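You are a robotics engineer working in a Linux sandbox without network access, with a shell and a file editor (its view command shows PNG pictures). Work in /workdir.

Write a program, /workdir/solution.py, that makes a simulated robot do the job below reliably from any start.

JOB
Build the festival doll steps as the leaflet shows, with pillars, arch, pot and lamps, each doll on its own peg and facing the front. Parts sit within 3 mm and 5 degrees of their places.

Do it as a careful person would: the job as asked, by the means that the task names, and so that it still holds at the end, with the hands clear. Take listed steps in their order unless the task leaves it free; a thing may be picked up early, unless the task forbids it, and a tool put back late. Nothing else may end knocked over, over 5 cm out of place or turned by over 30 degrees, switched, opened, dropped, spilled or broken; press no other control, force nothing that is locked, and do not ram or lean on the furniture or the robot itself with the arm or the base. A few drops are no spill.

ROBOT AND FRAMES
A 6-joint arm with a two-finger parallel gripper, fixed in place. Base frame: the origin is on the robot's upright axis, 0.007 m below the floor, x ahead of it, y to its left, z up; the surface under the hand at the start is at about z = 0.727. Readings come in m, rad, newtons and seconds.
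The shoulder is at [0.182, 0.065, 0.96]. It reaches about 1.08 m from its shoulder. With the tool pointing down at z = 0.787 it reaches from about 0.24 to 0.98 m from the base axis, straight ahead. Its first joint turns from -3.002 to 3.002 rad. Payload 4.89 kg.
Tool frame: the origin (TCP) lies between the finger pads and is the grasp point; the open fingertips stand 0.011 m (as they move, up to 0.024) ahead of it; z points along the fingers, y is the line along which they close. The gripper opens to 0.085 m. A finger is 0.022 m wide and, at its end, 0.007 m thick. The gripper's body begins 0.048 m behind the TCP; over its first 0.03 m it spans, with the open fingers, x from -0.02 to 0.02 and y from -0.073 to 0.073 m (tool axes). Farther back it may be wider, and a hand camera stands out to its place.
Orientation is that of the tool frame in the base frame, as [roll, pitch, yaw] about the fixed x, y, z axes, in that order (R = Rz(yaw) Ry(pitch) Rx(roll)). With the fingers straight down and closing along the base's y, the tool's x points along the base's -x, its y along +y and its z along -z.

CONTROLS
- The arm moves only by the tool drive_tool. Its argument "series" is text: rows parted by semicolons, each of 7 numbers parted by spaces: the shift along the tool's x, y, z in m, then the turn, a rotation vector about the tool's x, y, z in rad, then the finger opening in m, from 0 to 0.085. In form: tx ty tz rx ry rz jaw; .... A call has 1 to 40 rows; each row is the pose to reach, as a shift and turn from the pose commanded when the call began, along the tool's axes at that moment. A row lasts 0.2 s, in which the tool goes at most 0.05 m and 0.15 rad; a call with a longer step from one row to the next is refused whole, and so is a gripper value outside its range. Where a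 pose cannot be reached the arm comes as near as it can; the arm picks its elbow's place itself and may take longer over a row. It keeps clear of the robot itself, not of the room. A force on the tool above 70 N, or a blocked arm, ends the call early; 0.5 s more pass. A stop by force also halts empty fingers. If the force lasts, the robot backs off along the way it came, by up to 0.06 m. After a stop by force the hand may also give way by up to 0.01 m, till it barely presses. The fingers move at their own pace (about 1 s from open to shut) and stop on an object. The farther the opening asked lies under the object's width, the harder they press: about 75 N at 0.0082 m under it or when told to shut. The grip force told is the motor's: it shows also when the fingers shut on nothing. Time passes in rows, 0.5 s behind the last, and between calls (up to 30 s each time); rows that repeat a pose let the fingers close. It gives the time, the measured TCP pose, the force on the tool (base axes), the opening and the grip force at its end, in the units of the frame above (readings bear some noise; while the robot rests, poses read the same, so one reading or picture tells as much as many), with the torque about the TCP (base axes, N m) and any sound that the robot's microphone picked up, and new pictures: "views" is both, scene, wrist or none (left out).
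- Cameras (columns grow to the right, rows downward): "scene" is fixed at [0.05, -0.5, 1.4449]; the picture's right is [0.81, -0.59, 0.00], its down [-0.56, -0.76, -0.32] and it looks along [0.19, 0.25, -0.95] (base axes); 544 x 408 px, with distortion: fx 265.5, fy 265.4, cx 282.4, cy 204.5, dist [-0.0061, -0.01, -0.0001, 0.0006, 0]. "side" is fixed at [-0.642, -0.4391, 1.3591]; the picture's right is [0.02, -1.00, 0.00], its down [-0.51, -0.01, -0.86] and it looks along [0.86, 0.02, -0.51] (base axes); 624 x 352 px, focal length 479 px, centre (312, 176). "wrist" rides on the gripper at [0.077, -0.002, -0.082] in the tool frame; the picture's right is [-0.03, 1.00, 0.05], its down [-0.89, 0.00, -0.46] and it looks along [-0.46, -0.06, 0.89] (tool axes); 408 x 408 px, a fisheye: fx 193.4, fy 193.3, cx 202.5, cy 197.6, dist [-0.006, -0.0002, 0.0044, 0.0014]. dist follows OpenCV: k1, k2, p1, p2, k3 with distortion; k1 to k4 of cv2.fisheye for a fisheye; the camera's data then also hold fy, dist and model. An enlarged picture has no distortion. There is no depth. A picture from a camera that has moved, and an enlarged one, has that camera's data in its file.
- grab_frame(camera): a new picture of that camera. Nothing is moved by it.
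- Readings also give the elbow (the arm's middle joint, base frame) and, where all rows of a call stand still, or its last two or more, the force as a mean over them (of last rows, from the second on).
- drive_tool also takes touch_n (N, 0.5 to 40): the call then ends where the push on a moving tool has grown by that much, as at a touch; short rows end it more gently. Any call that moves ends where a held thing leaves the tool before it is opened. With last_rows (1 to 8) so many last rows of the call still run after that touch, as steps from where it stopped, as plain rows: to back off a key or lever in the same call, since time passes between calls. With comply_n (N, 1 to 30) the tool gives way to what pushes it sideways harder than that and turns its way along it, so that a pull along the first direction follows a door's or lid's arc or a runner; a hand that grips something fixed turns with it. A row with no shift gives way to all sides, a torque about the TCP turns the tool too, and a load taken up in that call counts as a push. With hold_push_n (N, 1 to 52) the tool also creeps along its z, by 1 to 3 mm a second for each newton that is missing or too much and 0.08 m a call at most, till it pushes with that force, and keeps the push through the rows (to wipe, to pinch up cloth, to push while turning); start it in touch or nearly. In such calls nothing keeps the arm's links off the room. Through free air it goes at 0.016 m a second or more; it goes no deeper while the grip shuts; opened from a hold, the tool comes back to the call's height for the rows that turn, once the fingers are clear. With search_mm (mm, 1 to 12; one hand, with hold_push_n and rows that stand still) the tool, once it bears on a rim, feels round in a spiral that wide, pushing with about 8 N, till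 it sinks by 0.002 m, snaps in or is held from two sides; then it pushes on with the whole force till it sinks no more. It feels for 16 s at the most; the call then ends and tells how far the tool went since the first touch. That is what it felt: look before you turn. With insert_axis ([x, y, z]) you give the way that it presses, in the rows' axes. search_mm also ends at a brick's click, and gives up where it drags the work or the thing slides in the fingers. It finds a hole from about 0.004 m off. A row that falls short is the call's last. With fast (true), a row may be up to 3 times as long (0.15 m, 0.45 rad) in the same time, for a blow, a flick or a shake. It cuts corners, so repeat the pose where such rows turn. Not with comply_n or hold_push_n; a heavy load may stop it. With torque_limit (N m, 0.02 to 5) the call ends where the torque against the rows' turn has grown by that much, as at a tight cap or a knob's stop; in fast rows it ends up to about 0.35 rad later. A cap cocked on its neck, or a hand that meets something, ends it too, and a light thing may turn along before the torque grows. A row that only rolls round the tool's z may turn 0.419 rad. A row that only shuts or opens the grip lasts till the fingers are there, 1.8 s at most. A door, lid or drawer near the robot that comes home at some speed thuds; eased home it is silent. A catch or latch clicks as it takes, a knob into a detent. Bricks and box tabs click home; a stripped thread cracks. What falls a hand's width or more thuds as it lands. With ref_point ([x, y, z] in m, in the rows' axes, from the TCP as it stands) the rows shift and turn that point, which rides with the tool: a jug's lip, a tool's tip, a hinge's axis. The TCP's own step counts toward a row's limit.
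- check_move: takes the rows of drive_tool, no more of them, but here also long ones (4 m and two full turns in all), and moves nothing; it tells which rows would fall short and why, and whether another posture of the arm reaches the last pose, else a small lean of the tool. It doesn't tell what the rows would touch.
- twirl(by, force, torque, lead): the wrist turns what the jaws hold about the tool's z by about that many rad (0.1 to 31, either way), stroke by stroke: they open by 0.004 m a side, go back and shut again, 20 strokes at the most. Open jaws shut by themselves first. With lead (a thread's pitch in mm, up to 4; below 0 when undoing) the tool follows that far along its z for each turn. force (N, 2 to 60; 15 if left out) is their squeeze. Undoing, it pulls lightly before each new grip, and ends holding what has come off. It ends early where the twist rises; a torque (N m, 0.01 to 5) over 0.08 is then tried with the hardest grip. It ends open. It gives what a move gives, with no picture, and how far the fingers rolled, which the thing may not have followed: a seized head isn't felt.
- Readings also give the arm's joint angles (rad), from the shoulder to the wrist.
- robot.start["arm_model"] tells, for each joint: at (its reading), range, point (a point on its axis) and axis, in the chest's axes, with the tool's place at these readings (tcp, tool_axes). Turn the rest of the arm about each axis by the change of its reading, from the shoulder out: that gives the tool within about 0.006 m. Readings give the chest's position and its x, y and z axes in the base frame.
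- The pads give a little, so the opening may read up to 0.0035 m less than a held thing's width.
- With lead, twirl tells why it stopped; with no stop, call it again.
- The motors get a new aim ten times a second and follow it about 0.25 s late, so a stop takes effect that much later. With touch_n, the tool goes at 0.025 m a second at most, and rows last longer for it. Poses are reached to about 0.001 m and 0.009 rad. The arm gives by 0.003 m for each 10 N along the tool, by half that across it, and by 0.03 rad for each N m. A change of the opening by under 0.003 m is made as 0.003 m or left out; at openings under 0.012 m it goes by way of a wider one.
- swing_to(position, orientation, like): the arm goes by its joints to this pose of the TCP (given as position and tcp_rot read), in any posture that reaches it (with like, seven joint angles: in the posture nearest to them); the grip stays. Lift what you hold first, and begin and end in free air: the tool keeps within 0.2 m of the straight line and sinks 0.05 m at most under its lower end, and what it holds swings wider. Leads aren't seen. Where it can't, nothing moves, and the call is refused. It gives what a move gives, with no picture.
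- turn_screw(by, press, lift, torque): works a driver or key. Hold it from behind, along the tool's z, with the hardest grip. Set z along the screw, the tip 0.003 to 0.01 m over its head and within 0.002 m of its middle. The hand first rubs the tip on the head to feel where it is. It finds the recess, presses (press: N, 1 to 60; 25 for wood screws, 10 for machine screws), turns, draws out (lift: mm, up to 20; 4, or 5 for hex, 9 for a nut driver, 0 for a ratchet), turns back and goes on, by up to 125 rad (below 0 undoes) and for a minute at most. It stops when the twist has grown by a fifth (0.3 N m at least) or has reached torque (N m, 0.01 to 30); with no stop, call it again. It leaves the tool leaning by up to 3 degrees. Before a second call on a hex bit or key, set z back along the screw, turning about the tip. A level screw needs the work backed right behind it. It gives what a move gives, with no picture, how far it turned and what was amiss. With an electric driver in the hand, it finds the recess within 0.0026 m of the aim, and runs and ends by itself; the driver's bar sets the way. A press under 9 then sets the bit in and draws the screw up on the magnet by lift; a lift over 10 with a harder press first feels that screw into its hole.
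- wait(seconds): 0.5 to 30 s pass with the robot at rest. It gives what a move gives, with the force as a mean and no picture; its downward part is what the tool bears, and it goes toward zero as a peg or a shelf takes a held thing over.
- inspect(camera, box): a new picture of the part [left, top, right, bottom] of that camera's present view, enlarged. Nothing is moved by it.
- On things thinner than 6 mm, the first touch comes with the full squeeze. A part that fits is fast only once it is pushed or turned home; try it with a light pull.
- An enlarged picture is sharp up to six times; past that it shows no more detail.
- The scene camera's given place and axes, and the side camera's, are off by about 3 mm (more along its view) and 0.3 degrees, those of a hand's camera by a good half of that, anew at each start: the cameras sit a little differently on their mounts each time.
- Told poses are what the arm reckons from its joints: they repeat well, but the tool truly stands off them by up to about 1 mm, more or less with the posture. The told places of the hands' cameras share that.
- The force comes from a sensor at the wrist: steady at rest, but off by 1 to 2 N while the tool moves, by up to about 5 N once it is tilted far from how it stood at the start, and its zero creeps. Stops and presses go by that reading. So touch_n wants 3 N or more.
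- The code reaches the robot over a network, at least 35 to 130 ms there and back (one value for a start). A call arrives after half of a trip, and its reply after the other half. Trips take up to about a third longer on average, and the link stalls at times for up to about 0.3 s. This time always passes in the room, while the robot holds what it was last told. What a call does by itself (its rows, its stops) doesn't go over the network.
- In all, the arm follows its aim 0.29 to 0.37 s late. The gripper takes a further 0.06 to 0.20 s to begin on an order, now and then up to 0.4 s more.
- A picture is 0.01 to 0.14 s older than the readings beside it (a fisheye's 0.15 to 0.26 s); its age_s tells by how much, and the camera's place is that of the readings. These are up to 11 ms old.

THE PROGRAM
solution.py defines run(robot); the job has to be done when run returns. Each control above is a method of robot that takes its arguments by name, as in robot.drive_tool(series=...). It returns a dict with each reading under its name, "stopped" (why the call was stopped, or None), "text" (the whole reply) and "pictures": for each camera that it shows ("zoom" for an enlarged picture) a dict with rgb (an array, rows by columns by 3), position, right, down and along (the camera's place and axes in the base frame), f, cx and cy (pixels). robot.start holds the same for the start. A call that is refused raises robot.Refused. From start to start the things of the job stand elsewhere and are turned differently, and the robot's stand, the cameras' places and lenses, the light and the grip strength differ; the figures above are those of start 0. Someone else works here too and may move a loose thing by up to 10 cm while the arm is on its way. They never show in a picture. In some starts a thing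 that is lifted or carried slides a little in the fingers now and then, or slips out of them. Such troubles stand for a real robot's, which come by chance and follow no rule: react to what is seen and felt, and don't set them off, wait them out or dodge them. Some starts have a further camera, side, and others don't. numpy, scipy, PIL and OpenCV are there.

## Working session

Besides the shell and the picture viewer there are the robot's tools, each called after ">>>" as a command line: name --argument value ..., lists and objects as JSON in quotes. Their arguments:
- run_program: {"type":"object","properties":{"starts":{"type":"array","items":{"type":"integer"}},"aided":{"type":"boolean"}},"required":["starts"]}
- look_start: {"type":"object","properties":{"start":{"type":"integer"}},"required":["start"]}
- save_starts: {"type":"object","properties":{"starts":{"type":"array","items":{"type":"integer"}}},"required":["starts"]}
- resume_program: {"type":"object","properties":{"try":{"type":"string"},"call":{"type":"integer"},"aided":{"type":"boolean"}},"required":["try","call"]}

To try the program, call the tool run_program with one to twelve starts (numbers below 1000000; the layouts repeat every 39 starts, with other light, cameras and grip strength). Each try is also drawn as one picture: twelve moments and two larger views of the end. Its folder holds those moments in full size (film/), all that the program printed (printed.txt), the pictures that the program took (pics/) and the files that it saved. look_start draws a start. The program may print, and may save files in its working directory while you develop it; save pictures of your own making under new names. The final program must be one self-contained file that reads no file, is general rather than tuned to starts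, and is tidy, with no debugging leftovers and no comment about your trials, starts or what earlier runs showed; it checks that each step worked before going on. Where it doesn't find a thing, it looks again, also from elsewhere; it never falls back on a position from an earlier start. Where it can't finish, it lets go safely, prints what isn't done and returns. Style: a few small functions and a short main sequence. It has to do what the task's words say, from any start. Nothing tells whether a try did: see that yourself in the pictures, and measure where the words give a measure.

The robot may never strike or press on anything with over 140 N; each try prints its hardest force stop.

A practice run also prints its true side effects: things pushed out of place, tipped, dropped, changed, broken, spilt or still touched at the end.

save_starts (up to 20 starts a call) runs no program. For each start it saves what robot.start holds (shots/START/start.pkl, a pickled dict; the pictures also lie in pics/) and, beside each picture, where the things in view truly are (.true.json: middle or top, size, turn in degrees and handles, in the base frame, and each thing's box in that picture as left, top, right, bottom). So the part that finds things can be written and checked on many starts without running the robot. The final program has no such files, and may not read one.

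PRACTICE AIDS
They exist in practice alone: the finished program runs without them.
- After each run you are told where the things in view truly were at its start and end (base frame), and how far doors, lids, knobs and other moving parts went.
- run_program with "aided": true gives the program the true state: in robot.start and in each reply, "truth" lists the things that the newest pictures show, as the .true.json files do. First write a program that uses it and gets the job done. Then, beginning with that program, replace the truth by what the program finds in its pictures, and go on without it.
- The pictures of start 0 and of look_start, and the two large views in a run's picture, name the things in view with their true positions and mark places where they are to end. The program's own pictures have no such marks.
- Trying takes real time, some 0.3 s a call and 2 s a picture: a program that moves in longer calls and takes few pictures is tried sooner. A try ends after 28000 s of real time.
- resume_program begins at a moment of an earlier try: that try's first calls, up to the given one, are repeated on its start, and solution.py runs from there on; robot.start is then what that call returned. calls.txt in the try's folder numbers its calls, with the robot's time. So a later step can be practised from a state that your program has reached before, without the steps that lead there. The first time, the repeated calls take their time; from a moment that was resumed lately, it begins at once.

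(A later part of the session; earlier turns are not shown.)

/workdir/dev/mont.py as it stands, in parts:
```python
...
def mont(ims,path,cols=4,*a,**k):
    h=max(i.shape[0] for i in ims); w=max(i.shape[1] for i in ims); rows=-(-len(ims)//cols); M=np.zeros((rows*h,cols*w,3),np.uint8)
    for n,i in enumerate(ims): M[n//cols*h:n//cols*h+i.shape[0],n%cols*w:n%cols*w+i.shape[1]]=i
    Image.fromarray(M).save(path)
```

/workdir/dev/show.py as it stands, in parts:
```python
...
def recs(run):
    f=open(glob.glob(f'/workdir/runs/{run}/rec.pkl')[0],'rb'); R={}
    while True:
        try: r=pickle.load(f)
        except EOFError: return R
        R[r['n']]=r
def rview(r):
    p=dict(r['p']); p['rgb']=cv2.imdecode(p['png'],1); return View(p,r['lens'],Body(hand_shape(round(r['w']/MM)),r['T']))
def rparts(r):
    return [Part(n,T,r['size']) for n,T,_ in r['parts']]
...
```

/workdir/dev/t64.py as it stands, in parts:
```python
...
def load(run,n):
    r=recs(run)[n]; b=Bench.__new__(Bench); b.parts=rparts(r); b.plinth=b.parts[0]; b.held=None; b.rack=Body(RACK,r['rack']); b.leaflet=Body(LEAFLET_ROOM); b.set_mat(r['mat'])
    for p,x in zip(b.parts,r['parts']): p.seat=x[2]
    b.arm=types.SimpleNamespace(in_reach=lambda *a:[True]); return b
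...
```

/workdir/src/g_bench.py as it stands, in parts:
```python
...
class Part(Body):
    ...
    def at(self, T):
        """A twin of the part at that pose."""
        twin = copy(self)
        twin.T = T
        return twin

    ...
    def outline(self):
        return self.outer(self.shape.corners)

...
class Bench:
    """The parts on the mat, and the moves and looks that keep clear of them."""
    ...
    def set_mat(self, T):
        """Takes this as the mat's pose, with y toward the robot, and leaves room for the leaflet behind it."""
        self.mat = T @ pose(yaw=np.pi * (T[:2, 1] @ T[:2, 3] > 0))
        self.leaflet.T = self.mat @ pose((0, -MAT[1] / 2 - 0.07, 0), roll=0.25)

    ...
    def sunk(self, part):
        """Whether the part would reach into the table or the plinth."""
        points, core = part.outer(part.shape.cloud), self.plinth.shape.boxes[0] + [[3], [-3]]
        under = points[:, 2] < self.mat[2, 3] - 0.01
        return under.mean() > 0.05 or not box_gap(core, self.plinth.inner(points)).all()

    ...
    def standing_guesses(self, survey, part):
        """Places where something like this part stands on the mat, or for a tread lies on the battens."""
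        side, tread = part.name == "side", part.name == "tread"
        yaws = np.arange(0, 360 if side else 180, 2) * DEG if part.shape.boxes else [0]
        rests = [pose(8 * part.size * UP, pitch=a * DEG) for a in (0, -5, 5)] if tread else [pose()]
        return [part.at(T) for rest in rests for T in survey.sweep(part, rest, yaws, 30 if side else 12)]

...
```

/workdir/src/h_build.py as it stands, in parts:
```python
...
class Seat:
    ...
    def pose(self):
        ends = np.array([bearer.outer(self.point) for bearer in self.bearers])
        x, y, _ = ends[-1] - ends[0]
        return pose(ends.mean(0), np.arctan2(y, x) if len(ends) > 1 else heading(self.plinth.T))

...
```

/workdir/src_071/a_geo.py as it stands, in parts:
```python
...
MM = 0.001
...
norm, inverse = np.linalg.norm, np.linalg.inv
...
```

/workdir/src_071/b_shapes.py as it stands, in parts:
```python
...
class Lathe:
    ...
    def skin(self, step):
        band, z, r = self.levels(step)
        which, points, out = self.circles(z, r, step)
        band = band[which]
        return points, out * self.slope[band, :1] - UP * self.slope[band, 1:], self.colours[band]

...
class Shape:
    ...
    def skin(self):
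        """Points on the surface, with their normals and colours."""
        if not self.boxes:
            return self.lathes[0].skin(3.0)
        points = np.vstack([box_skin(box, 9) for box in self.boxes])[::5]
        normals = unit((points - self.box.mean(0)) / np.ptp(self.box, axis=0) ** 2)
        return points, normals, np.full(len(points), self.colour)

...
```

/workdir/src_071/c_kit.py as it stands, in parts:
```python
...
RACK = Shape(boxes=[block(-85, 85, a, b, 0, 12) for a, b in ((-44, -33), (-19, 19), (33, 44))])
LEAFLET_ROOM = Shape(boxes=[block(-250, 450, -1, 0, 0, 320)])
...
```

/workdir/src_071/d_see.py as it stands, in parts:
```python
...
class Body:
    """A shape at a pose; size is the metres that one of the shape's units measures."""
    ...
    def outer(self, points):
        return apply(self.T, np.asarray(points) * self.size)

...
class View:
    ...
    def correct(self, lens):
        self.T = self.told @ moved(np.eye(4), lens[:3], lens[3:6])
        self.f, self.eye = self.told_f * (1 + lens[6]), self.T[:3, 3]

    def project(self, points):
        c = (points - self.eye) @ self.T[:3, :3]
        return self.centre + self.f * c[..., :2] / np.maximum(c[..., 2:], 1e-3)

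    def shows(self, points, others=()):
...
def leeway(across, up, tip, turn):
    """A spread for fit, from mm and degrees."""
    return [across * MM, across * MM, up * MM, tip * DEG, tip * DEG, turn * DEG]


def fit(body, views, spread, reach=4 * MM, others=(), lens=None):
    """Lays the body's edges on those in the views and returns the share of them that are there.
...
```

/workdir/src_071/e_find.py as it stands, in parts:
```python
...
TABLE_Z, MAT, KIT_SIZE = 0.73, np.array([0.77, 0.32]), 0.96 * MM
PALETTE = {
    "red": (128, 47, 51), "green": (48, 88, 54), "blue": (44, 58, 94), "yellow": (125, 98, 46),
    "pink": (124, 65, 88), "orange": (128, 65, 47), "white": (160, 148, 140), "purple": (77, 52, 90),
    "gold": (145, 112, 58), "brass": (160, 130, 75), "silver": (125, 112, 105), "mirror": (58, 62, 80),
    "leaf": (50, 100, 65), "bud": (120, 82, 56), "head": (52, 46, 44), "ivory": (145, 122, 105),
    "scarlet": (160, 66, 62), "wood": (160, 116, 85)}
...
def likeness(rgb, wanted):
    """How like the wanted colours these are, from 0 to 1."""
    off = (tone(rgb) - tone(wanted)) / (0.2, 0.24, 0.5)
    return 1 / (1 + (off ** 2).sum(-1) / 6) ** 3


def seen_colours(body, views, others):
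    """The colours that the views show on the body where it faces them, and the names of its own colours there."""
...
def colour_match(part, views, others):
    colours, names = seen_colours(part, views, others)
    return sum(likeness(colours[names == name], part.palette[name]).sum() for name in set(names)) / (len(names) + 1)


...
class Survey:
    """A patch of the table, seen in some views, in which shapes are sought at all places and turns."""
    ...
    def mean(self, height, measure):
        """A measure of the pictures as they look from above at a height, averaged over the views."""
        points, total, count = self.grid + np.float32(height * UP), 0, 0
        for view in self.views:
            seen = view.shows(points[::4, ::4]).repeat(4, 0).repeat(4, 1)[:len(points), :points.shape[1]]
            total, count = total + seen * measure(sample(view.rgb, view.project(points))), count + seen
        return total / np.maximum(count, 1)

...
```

```bash
cd /workdir; cat src/d_see.py src/e_find.py
```

```text
# ---------------------------------------------------------------- fitting models to pictures

class Body:
    """A shape at a pose; size is the metres that one of the shape's units measures."""

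    def __init__(self, shape, T=None, size=MM):
        self.shape, self.T, self.size = shape, T, size

    def outer(self, points):
        return apply(self.T, np.asarray(points) * self.size)

    def inner(self, points):
        return apply(inverse(self.T), points) / self.size

    def hides(self, points, eye):
        return self.shape.hides(self.inner(points), self.inner(eye))


class View:
    """An enlarged (pinhole) picture; lens holds the corrections to the camera's told place, axes and focus."""

    def __init__(self, picture, lens=None, hand=None):
        self.rgb = cv2.GaussianBlur(picture["rgb"].astype(np.float32), (0, 0), 0.7)
        self.told = np.eye(4)
        axes = np.stack([picture[k] for k in ("right", "down", "along")], 1)
        self.told[:3, :3], self.told[:3, 3] = Rotation.from_matrix(axes).as_matrix(), picture["position"]
        self.told_f, self.centre, self.hand = picture["f"], np.array([picture["cx"], picture["cy"]]) - 0.5, hand
        self.correct(np.zeros(7) if lens is None else lens)

    def correct(self, lens):
        self.T = self.told @ moved(np.eye(4), lens[:3], lens[3:6])
        self.f, self.eye = self.told_f * (1 + lens[6]), self.T[:3, 3]

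    def project(self, points):
        c = (points - self.eye) @ self.T[:3, :3]
        return self.centre + self.f * c[..., :2] / np.maximum(c[..., 2:], 1e-3)

    def shows(self, points, others=()):
        uv = self.project(points)
        seen = ((uv > 3) & (uv < np.array(self.rgb.shape[1::-1]) - 4)).all(-1)
        for body in [*others, self.hand]:
            if body is not None and seen.any():
                seen[seen] = ~body.hides(points[seen], self.eye)
        return seen


def sample(image, uv):
    """The image's values at an array of pixel positions."""
    flat = np.asarray(uv, np.float32).reshape(-1, 2)
    rows = np.pad(flat, ((0, 1024 - len(flat) % 1024), (0, 0))).reshape(-1, 1024, 2)
    out = cv2.remap(image, rows, None, cv2.INTER_LINEAR, borderMode=cv2.BORDER_REPLICATE)
    return out.reshape(-1, *image.shape[2:])[:len(flat)].reshape(*np.shape(uv)[:-1], *image.shape[2:])


def edges_across(view, uv, normal, reach):
    """For each point, the places along its normal (in pixels) where the colour jumps, and how plainly."""
    steps = np.arange(-reach - 2, reach + 3)
    line = uv[:, None] + steps[:, None] * normal[:, None]
    along = normal[:, None, ::-1] * [1, -1]
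    colour = sum(sample(view.rgb, line + k * along) for k in (-1.5, 0, 1.5)) / 3
    jump = norm(colour[:, 2:] - colour[:, :-2], axis=-1)
    a, b, c = jump[:, :-2], jump[:, 1:-1], jump[:, 2:]
    peak = (b > a) & (b >= c)
    contrast = b / (colour[:, 2:-2].max(-1) + 40)
    places = steps[2:-2] + peak * 0.5 * (c - a) / np.maximum(2 * b - a - c, 1e-6)
    return places, peak * contrast ** 2 / (contrast ** 2 + 0.08 ** 2)


class Traces:
    """A body's visible edges in one view, with the picture's edges beside them (in m)."""

    def __init__(self, body, view, others, reach):
        points, tangents = body.shape.edges(body.inner(view.eye))
        seen = view.shows(body.outer(points), others)
        self.view, self.points = view, points[seen]
        there = body.outer(self.points)
        self.uv = view.project(there)
        self.normal = unit(view.project(body.outer(self.points + tangents[seen])) - self.uv)[:, ::-1] * [1, -1]
        self.pixel = ((there - view.eye) @ view.T[:3, 2]) ** 2 / norm(there - view.eye, axis=1) / view.f
        if len(there):
            pixels = int(np.clip(reach / np.median(self.pixel), 3, 60))
            places, self.plain = edges_across(view, self.uv, self.normal, pixels)
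            self.places = places * self.pixel[:, None]

    def shifts(self, body):
        return ((self.view.project(body.outer(self.points)) - self.uv) * self.normal).sum(1) * self.pixel

    def pull(self, shifts, slack):
        """Where the nearby edges draw each point, and how surely (0 to 1)."""
        slack = np.maximum(slack, 0.6 * self.pixel)[:, None]
        w = self.plain * np.exp(-0.5 * ((self.places - shifts[:, None]) / slack) ** 2)
        total = w.sum(1) + 1e-12
        return (w * self.places).sum(1) / total, 1.25 * total / (total + 0.25)


def agreement(body, view, others):
    """The share of the body's edges that the view shows, in which edges of a rare direction count more."""
    traces = Traces(body, view, others, MM)
    if len(traces.points) < 25:
        return 0.0
    weights = (1 + ((traces.normal @ traces.normal.T) ** 8).sum(1)) ** -0.5
    return np.average(traces.pull(np.zeros(len(weights)), 0.25 * MM)[1], weights=weights)


def leeway(across, up, tip, turn):
    """A spread for fit, from mm and degrees."""
    return [across * MM, across * MM, up * MM, tip * DEG, tip * DEG, turn * DEG]


def fit(body, views, spread, reach=4 * MM, others=(), lens=None):
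    """Lays the body's edges on those in the views and returns the share of them that are there.

    spread tells how far each figure may be off: x, y, z and three turns in the body's axes, then, when
    the camera is being calibrated, the body's size and the seven figures of the lens.
    """
    spread = np.array(spread, float)
    spread[5] *= bool(body.shape.boxes)
    T, size, first_lens = body.T, body.size, np.copy(lens)
    free = np.eye(len(spread))[spread > 0] * spread

    def take(x):
        d = x @ free
        body.T = T @ moved(np.eye(4), d[:3], d[3:6])
        if lens is not None:
            body.size, lens[:] = size * (1 + d[6]), first_lens + d[7:]
            for view in views:
                view.correct(lens)

    x, sure = np.zeros(len(free)), [0.0]
    for wide, narrow in ((reach / 2, reach / 6), (reach / 5, 0.3 * MM), (0.4 * MM, 0.25 * MM)):
        traces = [t for t in (Traces(body, view, others, 2.5 * wide) for view in views) if len(t.points)]
        if sum(len(t.points) for t in traces) < 25:
            return 0.0
        slopes = []
        for step in np.eye(len(x)) * 0.01:
            take(x + step)
            slopes.append([t.shifts(body) / 0.01 for t in traces])
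        slopes = [np.stack(s, 1) for s in zip(*slopes)]
        J, dx = np.vstack(slopes), np.zeros(len(x))
        for slack in np.geomspace(wide, narrow, 10):
            goal, sure = map(np.concatenate, zip(*(t.pull(s @ dx, slack) for t, s in zip(traces, slopes))))
            JW = J.T * sure / (2.5 * slack) ** 2
            dx = np.linalg.solve(JW @ J + np.eye(len(x)), JW @ goal - x)
        x = x + dx
        take(x)
    return float(np.mean(sure))


# ---------------------------------------------------------------- finding things

TABLE_Z, MAT, KIT_SIZE = 0.73, np.array([0.77, 0.32]), 0.96 * MM
PALETTE = {
    "red": (128, 47, 51), "green": (48, 88, 54), "blue": (44, 58, 94), "yellow": (125, 98, 46),
    "pink": (124, 65, 88), "orange": (128, 65, 47), "white": (160, 148, 140), "purple": (77, 52, 90),
    "gold": (145, 112, 58), "brass": (160, 130, 75), "silver": (125, 112, 105), "mirror": (58, 62, 80),
    "leaf": (50, 100, 65), "bud": (120, 82, 56), "head": (52, 46, 44), "ivory": (145, 122, 105),
    "scarlet": (160, 66, 62), "wood": (160, 116, 85)}


def tone(rgb):
    """Two hues and the brightness, on a log scale."""
    c = np.log(np.asarray(rgb, np.float32) + 12)
    return np.stack([c[..., 0] - c[..., 1], c[..., 2] - c[..., 1], c.max(-1)], -1)


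def mat_likeness(rgb):
    red, blue, _ = np.moveaxis(tone(rgb), -1, 0)
    return np.clip((blue - red) / 0.2, 0, 1) * (red < 0.08) * (blue > -0.05)


def likeness(rgb, wanted):
    """How like the wanted colours these are, from 0 to 1."""
    off = (tone(rgb) - tone(wanted)) / (0.2, 0.24, 0.5)
    return 1 / (1 + (off ** 2).sum(-1) / 6) ** 3


def seen_colours(body, views, others):
    """The colours that the views show on the body where it faces them, and the names of its own colours there."""
    points, normals, names = body.shape.skin
    colours, named = [np.empty((0, 3))], [names[:0]]
    for view in views:
        eye = body.inner(view.eye)
        seen = (unit(eye - points) * normals).sum(1) > 0.3
        seen[seen] = ~body.shape.hides(points[seen], eye) & view.shows(body.outer(points[seen]), others)
        if seen.any():
            colours.append(sample(view.rgb, view.project(body.outer(points[seen]))))
            named.append(names[seen])
    return np.vstack(colours), np.concatenate(named)


def colour_match(part, views, others):
    colours, names = seen_colours(part, views, others)
    return sum(likeness(colours[names == name], part.palette[name]).sum() for name in set(names)) / (len(names) + 1)


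def squared_slopes(rgb):
    """The picture's slopes as complex numbers, squared so that an edge counts alike whichever side is lighter."""
    return ((cv2.Sobel(rgb, -1, 1, 0) + 1j * cv2.Sobel(rgb, -1, 0, 1)) ** 2).sum(-1)


class Survey:
    """A patch of the table, seen in some views, in which shapes are sought at all places and turns."""

    def __init__(self, views, T, extent, cell=1.5 * MM):
        self.views, self.T, self.cell, self.fields = views, T, cell, {}
        x, y = np.meshgrid(*(np.arange(-e / 2, e / 2, cell) for e in extent))
        self.grid = apply(T, np.stack([x, y, 0 * x], -1)).astype(np.float32)
        self.padded = [fft.next_fast_len(n + 64) for n in x.shape]

    def mean(self, height, measure):
        """A measure of the pictures as they look from above at a height, averaged over the views."""
        points, total, count = self.grid + np.float32(height * UP), 0, 0
        for view in self.views:
            seen = view.shows(points[::4, ::4]).repeat(4, 0).repeat(4, 1)[:len(points), :points.shape[1]]
            total, count = total + seen * measure(sample(view.rgb, view.project(points))), count + seen
        return total / np.maximum(count, 1)

    def bare_spots(self):
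        """Points where the mat is bare, and how far round each it is so."""
        bare = ndimage.median_filter(self.mean(0, mat_likeness), 3) > 0.3
        radius = ndimage.distance_transform_edt(bare)[::10, ::10] * self.cell
        return self.grid[::10, ::10][radius > 0.022], radius[radius > 0.022]

    def field(self, level):
        """The spectrum of the edge directions at a height in mm."""
        def directions(rgb):
            g = squared_slopes(rgb) / (4 * (rgb.mean(-1) + 50)) ** 2
            return g / (abs(g) + 0.12 ** 2)

        if level not in self.fields:
            self.fields[level] = fft.fft2(self.mean(level * MM, directions).astype(np.complex64), self.padded)
        return self.fields[level]

    def sweep(self, body, rest, yaws, count):
        """The likeliest poses of a body that lies as rest tells."""
        lying = Body(body.shape, rest, body.size)
        points, tangents = body.shape.edges(lying.inner(100 * UP))
        points, tangents = lying.outer(points), tangents @ rest[:3, :3].T
        level = abs(tangents[:, 2]) < 0.6
        spot, way = points[level, :2] @ [1, 1j] / self.cell, unit(tangents[level, :2]) @ [1j, -1]
        heights = np.round(points[level, 2] / (4 * MM)) * 4
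        rows, columns = self.grid.shape[:2]
        best, turn = np.zeros((2, rows, columns), np.float32)
        for yaw in yaws:
            at, spectrum = np.round(spot * np.exp(1j * yaw)), 0
            for height in np.unique(heights):
                stencil, k = np.zeros(self.padded, np.complex64), heights == height
                np.add.at(stencil, (at[k].imag.astype(int), at[k].real.astype(int)), way[k] ** 2 * np.exp(2j * yaw))
                spectrum = spectrum + self.field(height) * fft.fft2(stencil).conj()
            score = fft.ifft2(spectrum).real[:rows, :columns] / len(spot)
            turn[score > best], best = yaw, np.maximum(best, score)
        skin, _, names = body.shape.skin
        height, wanted = lying.outer(skin[names == body.shape.colour])[:, 2].mean(), body.palette[body.shape.colour]
        colour = ndimage.uniform_filter(self.mean(height, lambda rgb: likeness(rgb, wanted)), 15)
        peaks = np.argwhere((best == ndimage.maximum_filter(best, int(0.02 / self.cell))) & (best > 0.05))
        peaks = sorted(map(tuple, peaks), key=lambda k: -best[k] * (colour[k] + 0.1))[:count]
        return [pose(self.grid[k], heading(self.T) + turn[k]) @ rest for k in peaks]


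class Clues:
    """What in one view may belong to a lost body: its colour, and the edges that no known thing accounts for."""

    def __init__(self, body, view, others):
        edges = cv2.Canny(np.uint8(110 * np.log1p(view.rgb / 30)), 20, 40, L2gradient=True)
        for known in others:
            for uv in Traces(known, view, [b for b in others if b is not known], MM).uv.round().astype(int):
                cv2.circle(edges, uv.tolist(), 2, 0, -1)
        slant = np.angle(-squared_slopes(view.rgb))
        gaps = [cv2.distanceTransform(np.uint8((edges == 0) | (abs(wrap(slant - k * np.pi / 4)) > 0.7)), cv2.DIST_L2, 3)
                for k in range(8)]
        self.view, self.gaps = view, np.pad(gaps, ((0, 0), (1, 1), (1, 1)), constant_values=99)
        self.colour = np.pad(cv2.blur(likeness(view.rgb, body.palette[body.shape.colour]), (7, 7)), 1)
        skin, _, names = body.shape.skin
        spots, middle = skin[names == body.shape.colour], body.shape.box.mean(0)
        self.spots = (spots[::len(spots) // 11] - middle) * 0.8 * body.size
        self.bits = (body.shape.aspects - middle) * body.size

    def rate(self, R, middles, blur):
        """How well the body would fit at each of many turns and places."""
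        sight = (((self.view.eye - middles)[:, None] @ R)[:, 0] @ SIGHTS.T).argmax(1)
        points = np.hstack([self.bits[sight], np.broadcast_to(self.spots, (len(R), *self.spots.shape))])
        uv = self.view.project(points @ R.transpose(0, 2, 1) + middles[:, None])
        du, dv = np.moveaxis(uv[:, 40:80] - uv[:, :40], -1, 0)
        u, v = np.moveaxis(np.clip(uv + 1.5, 0, np.array(self.colour.shape[::-1]) - 1).astype(int), -1, 0)
        way = np.round(np.arctan2(dv, du) * 8 / np.pi).astype(int)
        along, across = (1 / (1 + (self.gaps[(way + k) % 8, v[:, :40], u[:, :40]] / blur) ** 2) for k in (0, 4))
        return (along - across / 2).mean(1) * (0.2 + self.colour[v[:, 80:], u[:, 80:]].mean(1))


def hunt(body, views, others, ground, count=64000):
    """The likeliest poses of a body that may lie anyhow on these points: chance poses, bettered and thinned out."""
    rng, clues = np.random.default_rng(), [Clues(body, view, others) for view in views]
    middle, (x, y, z) = body.shape.box.mean(0), np.ptp(body.shape.box, axis=0) * body.size / 2

    def rate(R, middles, blur):
        return np.concatenate([sum(c.rate(R[k:k + 1000], middles[k:k + 1000], blur) for c in clues)
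                               for k in range(0, len(R), 1000)])

    R = Rotation.random(count, rng).as_matrix()
    height = (R[:, 2] @ (middle - body.shape.corners).T).max(1) * body.size
    low = np.argsort(height)[(count * rng.random(count) ** 3).astype(int)]
    R, middles = R[low], rng.choice(ground, count) + height[low, None] * UP
    for keep, blur in ((2000, 1), (1200, 0.7), (800, 0.5), (500, 0.3), (300, 0.2)):
        blur *= 10 if body.shape.boxes else 6
        scores = rate(R, middles, blur)
        for _ in range(20):
            order = np.argsort(-scores)
            kinds = np.hstack([middles / 0.015, R[..., 2] * 1.5, R[..., 0] * bool(body.shape.boxes)]).round()
            best = order[np.sort(np.unique(kinds[order] @ rng.random(9), return_index=True)[1])[:keep]]
            shift, turn = rng.normal(size=(2, len(best), 3)) * rng.random((2, len(best), 1)) * blur * MM
            new = (R[best] @ Rotation.from_rotvec(1.5 * turn / np.hypot((y, x, x), (z, z, y))).as_matrix(),
                   middles[best] + shift)
            old = R[best], middles[best], scores[best]
            R, middles, scores = map(np.concatenate, zip(old, (*new, rate(*new, blur))))
    found = []
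    for k in np.argsort(-scores):
        near = [j for j in found if norm(middles[k] - middles[j]) < 0.015]
        if len(near) < 4 and all(norm(R[k, :, 2] - R[j, :, 2]) > 0.5 for j in near):
            found.append(k)
    return [moved(pose(middles[k]), turn=Rotation.from_matrix(R[k]).as_rotvec()) @ pose(-middle * body.size)
            for k in found[:24]]


def find_mat(views):
    """The rough pose of the blue mat, with x along it."""
    survey = Survey(views, pose((0.3, 0, TABLE_Z)), (1.8, 2.2), 0.01)
    blue = survey.mean(0, mat_likeness).astype(np.float32)
    y, x = np.mgrid[-0.5:0.505:0.01, -0.5:0.505:0.01]
    found = []
    for yaw in np.arange(0, np.pi, 2 * DEG):
        p = (x + 1j * y) * np.exp(-1j * yaw)
        out = np.maximum(abs(p.real) - MAT[0] / 2, abs(p.imag) - MAT[1] / 2)
        inside, around = (out < 0) & (out > -0.07), (out > 0) & (out < 0.04)
        score = cv2.filter2D(blue, -1, inside / inside.sum() - around / around.sum(), borderType=cv2.BORDER_CONSTANT)
        found.append((score.max(), pose(survey.grid.reshape(-1, 3)[score.argmax()], yaw)))
    return max(found, key=lambda f: f[0])[1]


def find_facing(doll, views, others):
    """Turns a doll's pose about its axis so that its face and eyes match the views."""
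    radius = 9.4
    yaw, z = np.meshgrid(np.arange(0, 360, 0.25) * DEG, np.arange(-2.5, 4.9, 0.25))
    arc, head = abs(wrap(yaw)) * radius, toward(yaw) * np.sqrt(radius ** 2 - z ** 2)[..., None] + UP * z[..., None]
    face = np.clip(np.min([13 - arc, 4.15 - z, np.hypot(arc - 3.85, z - 0.5) - 1.3], 0) / 0.4, -1, 1)
    score, points = np.zeros(yaw.shape[1]), head + UP * doll.shape.head
    for view in views:
        twin = Body(doll.shape, doll.T, doll.size)
        fit(twin, [view], leeway(0.5, 0, 1, 0), MM, others)
        weight = np.maximum((unit(twin.inner(view.eye) - points) * unit(head)).sum(-1) - 0.35, 0)
        weight *= view.shows(twin.outer(points), others)
        if weight.any():
            light = tone(sample(view.rgb, view.project(twin.outer(points))))[..., 2]
            skin = np.clip((light - np.percentile(light[weight > 0], 4) - 0.4) / 0.3, -1, 1) * weight
            score += fft.irfft((fft.rfft(skin) * fft.rfft(face).conj()).sum(0))
    doll.T = doll.T @ pose(yaw=yaw[0, score.argmax()])
```

```bash
cd /workdir; cat dev/t64.py; cat mk.sh; cut -c1-220 runs/073_start257/log.txt | head -60
```

```text
from dev.show import *
import types
def load(run,n):
    r=recs(run)[n]; b=Bench.__new__(Bench); b.parts=rparts(r); b.plinth=b.parts[0]; b.held=None; b.rack=Body(RACK,r['rack']); b.leaflet=Body(LEAFLET_ROOM); b.set_mat(r['mat'])
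    for p,x in zip(b.parts,r['parts']): p.seat=x[2]
    b.arm=types.SimpleNamespace(in_reach=lambda *a:[True]); return b
if __name__=='__main__':
    b=load(sys.argv[1],int(sys.argv[2])); p=[p for p in b.parts if p.fallen()][0]; cl=b.cloud(p)
    H=halfway_places(b,p,[])
    print([p.shape.gap(apply(inverse(h),b.cloud(p,*(q for q in b.parts if q.seat)))/p.size) for h in H])
    for g,w,c in odd_grips(p):
        m=[[merit(b,p,P@pose(yaw=yaw)@g,w,cl,True)/MM for yaw in(0,np.pi)] for P in [p.T]+H]
        if np.max(m)>-99: print(round(w/MM),g[:3,2].round(2),g[2,1].round(),round(c/MM),np.max(m,1).round(1))
cd /workdir; if [ "$1" = final ]; then cat src/*.py > solution.py; else cat src/*.py dev/hook.py > solution.py; fi; python3 -m py_compile solution.py
if [ "$1" = drop ]; then cat dev/drop.py >> solution.py; python3 -m py_compile solution.py; fi
37/43   fit <genexpr> plinth [12, 13, 14] q0.57 [1.0 2.1 6.6][0.0 0.0 4.9]
37/43   fit <genexpr> plinth [12, 13, 14] q0.37 [-0.3 2.3 7.0][0.0 0.0 1.9]
37/43   fit <genexpr> plinth [12, 13, 14] q0.57 [1.1 2.0 6.6][0.0 0.0 1.9]
37/43   fit <genexpr> plinth [12, 13, 14] q0.42 [-1.8 1.4 6.7][0.0 0.0 -1.1]
37/43   fit <genexpr> plinth [12, 13, 14] q0.37 [-1.3 -0.9 5.8][0.0 0.0 2.1]
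37/43   fit <genexpr> plinth [12, 13, 14] q0.39 [2.6 -4.4 7.5][0.0 0.0 -1.1]
37/43   fit <genexpr> plinth [12, 13, 14] q0.50 [-1.0 -2.0 6.7][0.0 0.0 1.9]
37/43   fit <genexpr> plinth [12, 13, 14] q0.44 [-6.0 -1.3 6.7][0.0 0.0 1.8]
56/74   fit calibrate plinth [18, 19, 20] q0.84 [1.6 2.0 0.4][0.0 0.0 -0.1]
56/74   fit calibrate plinth [18, 19, 20] q0.84 [-0.0 0.0 -0.0][0.0 0.0 -0.0]
72/128 SEARCH [21] red?
88/158 SEARCH [26] red?
104/186 SEARCH [31] red?
120/216 SEARCH [36] red?
120/216 TROUBLE end of this test build<run<run<<module><_run_code
```

```bash
cd /workdir; cat dev/show.py; cat dev/hook.py | head -120
```

```text
from dev.lib import *
def recs(run):
    f=open(glob.glob(f'/workdir/runs/{run}/rec.pkl')[0],'rb'); R={}
    while True:
        try: r=pickle.load(f)
        except EOFError: return R
        R[r['n']]=r
def rview(r):
    p=dict(r['p']); p['rgb']=cv2.imdecode(p['png'],1); return View(p,r['lens'],Body(hand_shape(round(r['w']/MM)),r['T']))
def rparts(r):
    return [Part(n,T,r['size']) for n,T,_ in r['parts']]
def rothers(r,P,*skip):
    return [b for b in [Body(RACK,r['rack'])]+P if b.T is not None and b not in skip]
if __name__=='__main__':
    R=recs(sys.argv[1]); ims=[]
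    for a in sys.argv[2:]:
        n=int(a.rstrip('rn')); r=R[n]; v=rview(r); st=R.get(n+1,r) if a.endswith('n') else r
        im=draw(v,[] if a.endswith('r') else rothers(st,rparts(st)),1)
        cv2.putText(im,'%d %s'%(n,r['by']),(3,12),0,.4,(0,255,255)); ims.append(im)
    mont(ims,'/workdir/v/a.png',min(4,len(ims)))


# ======== development logging
import pickle as _pk, time as _tm, sys as _sys, traceback as _tb
_log=open('log.txt','w',buffering=1); _S=dict(clock=0,calls=0,views=0,b=None); _t0=_tm.time(); _rec=open('rec.pkl','wb')
def L(*a): print('%d/%.0f'%(_S['calls'],_S['clock']),*a,file=_log)
def _f(v,k=1): return '['+' '.join('%.*f'%(k,x) for x in np.ravel(v))+']'
def _d(A,B):
    D=inverse(A)@B; return _f(D[:3,3]/MM)+_f(turn_between(np.eye(4),D)/DEG)
_vi=View.__init__
def _nvi(s,p,lens=None,hand=None):
    _vi(s,p,lens,hand); s.n=_S['views']=_S['views']+1
    if hand is not None:
        b=_S['b']; q={k:v for k,v in p.items() if k!='rgb'}; q['png']=cv2.imencode('.png',p['rgb'])[1]
        _pk.dump(dict(n=s.n,p=q,lens=lens.copy(),T=hand.T,w=b.arm.width,call=_S['calls'],truth=_S.get('truth'),by=_sys._getframe(2).f_code.co_name+'<'+_sys._getframe(3).f_code.co_name,mat=b.mat,rack=b.rack.T,size=b.plinth.size,
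            hold=b.hold,held=b.parts.index(b.held) if b.held else None,parts=[(x.name,x.T,bool(x.seat)) for x in b.parts]),_rec); _rec.flush()
View.__init__=_nvi
_fit=fit
def fit(body,views,spread,*a,**k):
    T=body.T; q=_fit(body,views,spread,*a,**k); by=_sys._getframe(1).f_code.co_name
    if by=='measure_hold': _S['q'].append((q,body.T))
    elif by not in('match','missing','take_stock','find_facing') or (by=='missing' and q<0.45): L('  fit',by,getattr(body,'name','?'),[v.n for v in views][-3:],'q%.2f'%q,_d(T,body.T))
    return q
_ff=find_facing
def find_facing(doll,views,others):
    T=doll.T; q=_ff(doll,views,others); L('  facing',doll.name,'d%.1f'%(heading(inverse(T)@doll.T)/DEG),'yaw %.1f'%(wrap(heading(doll.T)+np.pi/2)/DEG)); return q
_feel=Arm.feel
def _nfeel(s,*a,**k):
    T=s.T; F=s.force; goal=a[-1]; r=_feel(s,*a,**k); _S['first']=s.T; by=_sys._getframe(1).f_code.co_name
    if r and by!='press': L('  feel',by,'%.1f'%((goal-T)[2,3]/MM),'went',_f((s.T-T)[:3,3]/MM),'F',_f(s.force-F))
    return r
Arm.feel=_nfeel
_press=Arm.press
def _npress(s,d):
    T=s.T; F=s.force; _press(s,d); seat=_sys._getframe(1).f_locals.get('seat'); b=_S['b']
    if seat: L('  insert from',_d(seat.pose(),T@b.hold),'first %.1f'%((inverse(seat.pose())@_S['first']@b.hold)[2,3]/MM),'to',_f((inverse(seat.pose())@s.T@b.hold)[:3,3]/MM),'F',_f(s.force-F))
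    else: L('  press %.1f'%(d/MM),'went',_f((s.T-T)[:3,3]/MM))
Arm.press=_npress
_holds=Seat.holds
def _nholds(s,p,*a):
    r=_holds(s,p,*a)
    if norm((s.pose()-p.T)[:3,3])<0.03: L('SEATED' if r else 'NOT SEATED',p.name,_f((inverse(s.pose())@p.T)[:3,3]/MM),'tilt %.1f'%(tilt(p.T)/DEG),'turn %.1f'%(heading(inverse(s.pose())@p.T)/DEG))
    return r
Seat.holds=_nholds
_pick=pick
def pick(b,p,G,w):
    L('PICK',p.name,_sys._getframe(1).f_code.co_name,'yaw %.0f lean %.0f'%(heading(G)/DEG,-np.arcsin(G[2,0])/DEG),_f(G[:3,3]/MM,0),'room %.1f'%(b.room(p.T@G,w+JAW_PLAY,b.cloud(p))/MM))
    _pick(b,p,G,w); L('  width %.1f'%(b.arm.width/p.size))
_mh=measure_hold
def measure_hold(b,*a):
    H=b.hold; _S['q']=[]; v=_mh(b,*a); Q=[q for q,T in _S['q'][::2]]
    L('  hold',b.held.name,[v.n],'q0 %.2f qz %.2f qf %.2f'%(Q[0],max(Q[1:7]),max(Q[7:])),'final q%.2f'%[q for q,T in _S['q'] if T is b.held.T][-1],_f((b.hold-H)[:3,3]/MM),_f(turn_between(H,b.hold)/DEG)); return v
_id=Bench.identify
def _nid(s,G,V,sp):
    lost=s.lost(); _id(s,G,V,sp)
    if _sys._getframe(1).f_code.co_name=='search': L('SEARCH',[v.n for v in V][:1],*[p.name+('?' if p.T is None else '%s tilt %.0f m%.2f'%(_f(p.outer(p.shape.box.mean(0)),3),tilt(p.T)/DEG,s.match(p,V,sp))) for p in lost])
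Bench.identify=_nid
_bi=Bench.__init__
def _nbi(s,r): _S['b']=s; _bi(s,r)
Bench.__init__=_nbi
def _ti(s,m): Exception.__init__(s,m); L('TROUBLE',m,'<'.join(f.name for f in _tb.extract_stack()[-2:-7:-1]))
Trouble.__init__=_ti
class _Rob:
    def __init__(s,r): s._r=r; s.start=r.start; s.Refused=r.Refused
    def __getattr__(s,n):
        def call(**k):
            o=getattr(s._r,n)(**k); _S['calls']+=1; _S['clock']=o.get('clock',_S['clock']); _S['truth']=o.get('truth')
            odd={a:b for a,b in o.items() if b and isinstance(b,str) and a!='text' and 'hardest' not in a and 'so far' not in a and n!='inspect'}
            if odd and not(k.get('touch_n') and 'as much as was asked' in odd.get('stopped','') and len(odd)<3): L('  !',n,str(odd)[:230])
            return o
        return call
_run=run
def run(robot):
    _run(_Rob(robot)); print('real %.0f s, cpu %.0f s, %d views'%(_tm.time()-_t0,_tm.process_time(),_S['views']))
_dr=Arm.drive; _trk=open('track.pkl','wb')
def _ndr(s,poses,**o):
    T=s.T; c=_S['calls']; w=s.width
    try: return _dr(s,poses,**o)
    finally: _pk.dump(dict(call=c+1,clock=_S['clock'],T=T,poses=poses,end=s.T,w=w,jaw=s.jaw,F=s.force,view=_S['views']),_trk); _trk.flush()
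Arm.drive=_ndr
```

```bash
cd /workdir; cat > dev/t90.py <<'E'
from dev.t64 import *
run='073*'
R=recs(run); ks=sorted(R); print([(k,R[k]['by']) for k in ks][:22])
b=load(run,21); b.arch=[p for p in b.parts if p.name=='arch'][0]
tr={}
for k in ks:
    for t in R[k]['truth'] or []:
        tr.setdefault(str(t.get('name')),t)
for n,t in tr.items():
    if 'doll' in n: print(n,{k:v for k,v in t.items() if k not in('name','box','boxes')})
for p in b.parts: print(p.name,None if p.T is None else p.T[:3,3].round(3))
E
./py dev/t90.py | cut -c1-260
```

```text
[(3, 'watch<scan'), (4, 'watch<scan'), (5, 'watch<scan'), (6, 'watch<scan'), (7, 'watch<scan'), (8, 'watch<scan'), (9, 'watch<scan'), (10, 'watch<scan'), (11, 'watch<scan'), (12, 'watch<scan'), (13, 'watch<scan'), (14, 'watch<scan'), (15, 'watch<calibrate'), (
doll steps plinth {'centre': [0.446, -0.344, 0.749], 'size': [0.23, 0.206, 0.025], 'yaw': -134.0, 'tilt': 0, 'foot_top_z': [0.737, 0.762]}
white doll {'centre': [0.71, -0.113, 0.76], 'size': [0.029, 0.029, 0.047], 'yaw': 89.0, 'tilt': 0, 'foot_top_z': [0.737, 0.784]}
orange doll {'centre': [0.596, 0.026, 0.763], 'size': [0.027, 0.027, 0.053], 'yaw': -8.0, 'tilt': 0, 'foot_top_z': [0.737, 0.79]}
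purple doll {'centre': [0.736, -0.187, 0.76], 'size': [0.029, 0.029, 0.047], 'yaw': 177.0, 'tilt': 0, 'foot_top_z': [0.737, 0.784]}
blue doll {'centre': [0.527, -0.024, 0.765], 'size': [0.025, 0.025, 0.057], 'yaw': -79.0, 'tilt': 0, 'foot_top_z': [0.737, 0.794]}
pink doll {'centre': [0.627, -0.172, 0.764], 'size': [0.027, 0.027, 0.055], 'yaw': 23.0, 'tilt': 0, 'foot_top_z': [0.737, 0.792]}
yellow doll {'centre': [0.616, -0.064, 0.765], 'size': [0.025, 0.025, 0.057], 'yaw': -152.0, 'tilt': 0, 'foot_top_z': [0.737, 0.794]}
red doll {'centre': [0.703, -0.256, 0.769], 'size': [0.025, 0.025, 0.065], 'yaw': -75.0, 'tilt': 0, 'foot_top_z': [0.737, 0.802]}
plinth [ 0.446 -0.345  0.737]
side [ 0.621 -0.236  0.737]
side [ 0.587 -0.27   0.737]
tread [ 0.193 -0.485  0.745]
tread [ 0.096 -0.461  0.744]
tread [ 0.258 -0.517  0.744]
arch [ 0.276 -0.663  0.736]
pillar [ 0.475 -0.121  0.737]
pillar [ 0.459 -0.15   0.738]
lamp [ 0.592 -0.112  0.738]
lamp [ 0.673 -0.149  0.737]
pot [ 0.638 -0.03   0.737]
red None
green [ 0.521 -0.078  0.738]
blue [ 0.527 -0.023  0.738]
yellow [ 0.616 -0.064  0.738]
pink [ 0.627 -0.172  0.737]
orange [0.597 0.026 0.738]
white [ 0.711 -0.114  0.738]
purple [ 0.737 -0.187  0.736]
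```

```bash
cd /workdir; cat > dev/t91.py <<'E'
from dev.t64 import *
run='073*'
R=recs(run); ks=sorted(R)
b=load(run,21); b.arch=[p for p in b.parts if p.name=='arch'][0]
lens=R[21]['lens']
def vw(k):
    v=rview(R[k]); v.correct(lens); v.n=k; return v
red=[p for p in b.parts if p.name=='red'][0]
def detail(part,V):
    others=b.others(part); V=[v for v in V if v.shows(part.outline()).any()]
    c0=colour_match(part,V,others); q=fit(part,V,leeway(4,1,0,2),6*MM,others); c=colour_match(part,V,others)
    shown=sum(v.shows(part.outer(part.shape.skin[0][::3]),others).mean() for v in V)
    col,names=seen_colours(part,V,others)
    print(part.name,[v.n for v in V],'c0 %.3f q %.2f c %.3f shown %.1f score %.2f'%(c0,q,c,shown,q*q*c/0.11),part.T[:3,3].round(4),{str(n):(np.median(col[names==n],0).round().astype(int).tolist(),round(float(likeness(col[names==n],PALETTE[n]).mean()),2),int((names==n).sum())) for n in set(names)})
for grp in (range(3,15),range(21,26),range(26,31),range(31,36),range(36,41)):
    V=[vw(k) for k in grp]
    detail(red.at(pose((0.703,-0.256,0.737))),V)
V=[vw(k) for k in range(3,15)]
for p in b.parts:
    if p.T is not None and not p.shape.boxes: detail(p,V)
S=Survey(V,b.mat,MAT+0.2)
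G=b.standing_guesses(S,red); print([g.T[:2,3].round(3).tolist() for g in G])
ims=[]
r=red.at(pose((0.703,-0.256,0.737)))
for v in [vw(k) for k in range(3,41)]:
    if v.shows(r.outline()).all():
        uv=v.project(r.outline().mean(0)).astype(int); im=np.pad(v.rgb,((50,50),(50,50),(0,0)))[uv[1]:uv[1]+100,uv[0]:uv[0]+100]
        ims.append(cv2.resize(np.uint8(im),None,fx=2.5,fy=2.5,interpolation=cv2.INTER_CUBIC))
mont(ims[:12],'/workdir/v/a.png',6)
E
./py dev/t91.py | cut -c1-330; grep -n "def mont" -A6 dev/lib.py
```

```text
red [5, 6, 7, 8, 13, 14] c0 0.165 q 0.74 c 0.168 shown 5.8 score 0.83 [ 0.7035 -0.2562  0.7376] {'head': ([148, 111, 52], 0.09, 108), 'red': ([124, 67, 38], 0.09, 546), 'gold': ([179, 159, 58], 0.39, 239)}
red [] c0 0.000 q 0.00 c 0.000 shown 0.0 score 0.00 [ 0.703 -0.256  0.737] {}
red [] c0 0.000 q 0.00 c 0.000 shown 0.0 score 0.00 [ 0.703 -0.256  0.737] {}
red [31, 32, 33, 34, 35] c0 0.143 q 0.71 c 0.146 shown 4.4 score 0.67 [ 0.7036 -0.2559  0.7372] {'head': ([144, 107, 55], 0.1, 82), 'red': ([128, 69, 39], 0.08, 459), 'gold': ([184, 157, 55], 0.35, 162)}
red [36, 37, 38, 39, 40] c0 0.167 q 0.77 c 0.168 shown 5.0 score 0.89 [ 0.7035 -0.2565  0.7374] {'head': ([147, 108, 52], 0.12, 85), 'red': ([118, 61, 33], 0.09, 486), 'gold': ([179, 156, 54], 0.38, 203)}
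pillar [5, 6, 7, 8, 13, 14] c0 0.677 q 0.77 c 0.677 shown 5.5 score 3.66 [ 0.4749 -0.1212  0.7375] {'gold': ([121, 86, 46], 0.68, 749)}
pillar [5, 6, 7, 8, 9, 12, 13, 14] c0 0.616 q 0.77 c 0.616 shown 5.1 score 3.34 [ 0.4588 -0.1501  0.7375] {'gold': ([116, 81, 47], 0.62, 710)}
lamp [5, 6, 7, 8, 13, 14] c0 0.619 q 0.82 c 0.620 shown 6.0 score 3.78 [ 0.5919 -0.1117  0.7376] {'brass': ([120, 92, 48], 0.62, 462)}
lamp [5, 6, 7, 8, 12, 13, 14] c0 0.564 q 0.81 c 0.564 shown 5.9 score 3.35 [ 0.6728 -0.1487  0.7373] {'brass': ([102, 77, 44], 0.56, 533)}
pot [5, 6, 7, 8, 13, 14] c0 0.591 q 0.75 c 0.591 shown 3.2 score 3.03 [ 0.6381 -0.0303  0.7375] {'leaf': ([48, 79, 47], 0.53, 157), 'bud': ([89, 65, 39], 0.62, 135), 'mirror': ([58, 64, 68], 0.67, 77), 'silver': ([97, 87, 69], 0.59, 129)}
green [5, 6, 7, 8, 13, 14] c0 0.324 q 0.65 c 0.324 shown 5.9 score 1.25 [ 0.5211 -0.0776  0.7378] {'green': ([49, 69, 50], 0.37, 419), 'gold': ([166, 140, 45], 0.26, 187), 'head': ([97, 82, 40], 0.24, 86)}
blue [6, 7, 8, 13, 14] c0 0.532 q 0.67 c 0.532 shown 4.0 score 2.17 [ 0.5271 -0.0235  0.7377] {'white': ([203, 202, 177], 0.73, 115), 'blue': ([50, 54, 72], 0.47, 288), 'head': ([113, 96, 76], 0.47, 67)}
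yellow [5, 6, 7, 8, 13, 14] c0 0.339 q 0.77 c 0.339 shown 5.8 score 1.81 [ 0.6157 -0.064   0.7377] {'yellow': ([120, 104, 35], 0.47, 429), 'red': ([154, 62, 27], 0.06, 143), 'head': ([104, 61, 31], 0.18, 98)}
pink [5, 6, 7, 8, 12, 13, 14] c0 0.550 q 0.72 c 0.550 shown 5.1 score 2.59 [ 0.6275 -0.1721  0.7374] {'head': ([60, 53, 44], 0.74, 238), 'pink': ([112, 63, 59], 0.46, 370), 'gold': ([88, 58, 54], 0.13, 24)}
orange [6, 7, 14] c0 0.320 q 0.70 c 0.319 shown 3.0 score 1.41 [0.5965 0.026  0.7379] {'green': ([81, 54, 32], 0.02, 14), 'orange': ([121, 75, 33], 0.21, 220), 'head': ([69, 58, 41], 0.54, 126)}
white [5, 6, 7, 8, 13, 14] c0 0.755 q 0.71 c 0.755 shown 4.2 score 3.43 [ 0.7106 -0.1135  0.7381] {'white': ([150, 144, 123], 0.83, 422), 'red': ([116, 107, 92], 0.02, 37), 'head': ([62, 58, 47], 0.74, 165)}
purple [5, 6, 7, 8, 12, 13, 14] c0 0.529 q 0.60 c 0.529 shown 5.1 score 1.72 [ 0.7366 -0.187   0.7359] {'head': ([74, 65, 56], 0.61, 204), 'purple': ([98, 67, 95], 0.53, 502), 'gold': ([89, 71, 78], 0.09, 42)}
[[0.626, -0.171], [0.596, 0.025], [0.319, -0.445], [0.616, -0.065], [0.64, -0.031], [0.186, -0.425], [0.704, -0.256], [0.272, -0.433], [0.177, -0.573], [0.113, -0.536], [0.262, -0.42], [0.066, -0.491]]
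```

View /workdir/v/a.png

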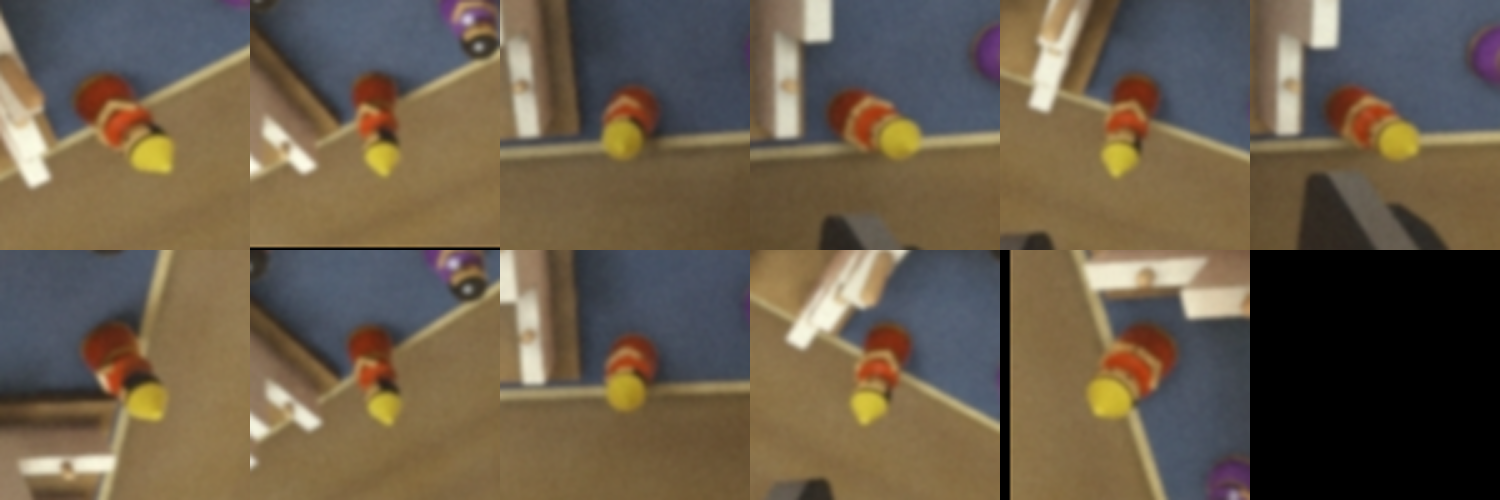

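```bash
cd /workdir; nproc; ls -d runs/*/rec.pkl | cut -d/ -f2 | cut -d_ -f1 | uniq -c | awk '$1>3' | tr '\n' ' '; cat > dev/t92.py <<'E'
from dev.t64 import *
import multiprocessing as mp, os
def recs_first(run,n=26):
    f=open(f'/workdir/runs/{run}/rec.pkl','rb'); R={}
    while len(R)<n:
        try: r=pickle.load(f)
        except EOFError: break
        R[r['n']]=r
    return R
def job(run):
    try:
        R=recs_first(run); ks=sorted(R)
        n=max(k for k in ks if 'calibrate' in R[k]['by'])+1; r=R[n]
        b=Bench.__new__(Bench); b.parts=rparts(r); b.plinth=b.parts[0]; b.held=None; b.rack=Body(RACK,r['rack']); b.leaflet=Body(LEAFLET_ROOM); b.set_mat(r['mat'])
        V=[rview(R[k]) for k in ks if k<n and 'scan' in R[k]['by']][-12:]
        for v in V: v.correct(r['lens'])
        S=Survey(V,b.mat,MAT+0.2); out=[]
        rounds=[p for p in b.parts if not p.shape.boxes]; true=[(p.name,p.T) for p in rounds]
        true=[(n_,T if T is not None else pose((0.703,-0.256,0.737))) for n_,T in true]
        for p in rounds: p.T=None
        for p in {p.name:p for p in rounds}.values():
            for rank,g in enumerate(b.standing_guesses(S,p)):
                others=b.others(g); W=[v for v in V if v.shows(g.outline()).any()]
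                if any(map(g.overlaps,others)): continue
                c0=colour_match(g,W,others)
                if c0<0.04: continue
                q=fit(g,W,leeway(4,1,0,2),6*MM,others); c=colour_match(g,W,others)
                shown=sum(v.shows(g.outer(g.shape.skin[0][::3]),others).mean() for v in W)
                d,nm=min((norm((T-g.T)[:2,3]),n_) for n_,T in true)
                out.append((run,p.name,rank,c0,q,c,shown,b.sunk(g),d,nm))
        return out
    except Exception as e:
        print(run,repr(e)); return []
if __name__=='__main__':
    runs=[d.split('/')[-2] for k in('039','040','050','060','071') for d in sorted(glob.glob(f'/workdir/runs/{k}*/rec.pkl'))]
    with mp.Pool(os.cpu_count()) as P: O=sum(P.map(job,runs,1),[])
    pickle.dump(O,open('/workdir/v/guesses.pkl','wb')); print(len(runs),len(O))
E
time OMP_NUM_THREADS=1 OPENBLAS_NUM_THREADS=1 ./py dev/t92.py
```

```text
2
      6 019      12 022      12 027       6 028       6 029       6 030       6 032       6 033       4 034      10 038      12 039       4 049      12 050 24 2457
real	3m20.818s
user	6m1.283s
sys	0m33.201s
```

```bash
cd /workdir; cat > dev/t93.py <<'E'
import pickle, numpy as np, cv2
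O=pickle.load(open('/workdir/v/guesses.pkl','rb'))
im=np.full((720,1000,3),255,np.uint8)
def xy(c,q): return int(40+c*1000),int(700-(q-0.15)*850)
for cls,col in(('other',(0,160,255)),('false',(0,0,220)),('true',(0,150,0))):
    for run,name,rank,c0,q,c,shown,sunk,d,nm in O:
        k='true' if d<0.006 and nm==name else 'other' if d<0.02 else 'false'
        if k==cls and not sunk: cv2.circle(im,xy(c,q*min(shown/1.5,1)**.5),2,col,-1)
for c in np.arange(0.1,0.95,0.003):
    cv2.circle(im,xy(c,(0.11/c)**.5),1,(0,0,0),-1)
for c in np.arange(0,1,.1): cv2.putText(im,'%.1f'%c,(xy(c,0)[0]-10,715),0,.4,0)
for q in np.arange(.2,1,.1): cv2.putText(im,'%.1f'%q,(0,xy(0,q)[1]),0,.4,0)
cv2.circle(im,xy(.168,.74),5,(255,0,0),2)
cv2.imwrite('/workdir/v/a.png',im)
import collections
r=collections.defaultdict(list)
for run,name,rank,c0,q,c,shown,sunk,d,nm in O:
    if d<0.006 and nm==name: r[name].append((rank,q,c,q*q*c/.11))
for n,v in r.items(): v=np.array(v); print(n,len(v),'rank max',v[:,0].max(),'min q,c,score',v[:,1:].min(0).round(2))
E
./py dev/t93.py
```

```text
pillar 48 rank max 1.0 min q,c,score [0.71 0.42 2.22]
lamp 48 rank max 1.0 min q,c,score [0.74 0.41 2.06]
pot 24 rank max 1.0 min q,c,score [0.69 0.47 2.08]
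red 24 rank max 8.0 min q,c,score [0.67 0.2  1.16]
green 24 rank max 2.0 min q,c,score [0.62 0.33 1.21]
blue 24 rank max 0.0 min q,c,score [0.63 0.42 1.84]
yellow 24 rank max 5.0 min q,c,score [0.73 0.29 1.76]
pink 24 rank max 2.0 min q,c,score [0.67 0.52 2.52]
orange 24 rank max 4.0 min q,c,score [0.64 0.26 1.49]
white 24 rank max 0.0 min q,c,score [0.72 0.57 3.14]
purple 24 rank max 0.0 min q,c,score [0.53 0.39 1.33]
```

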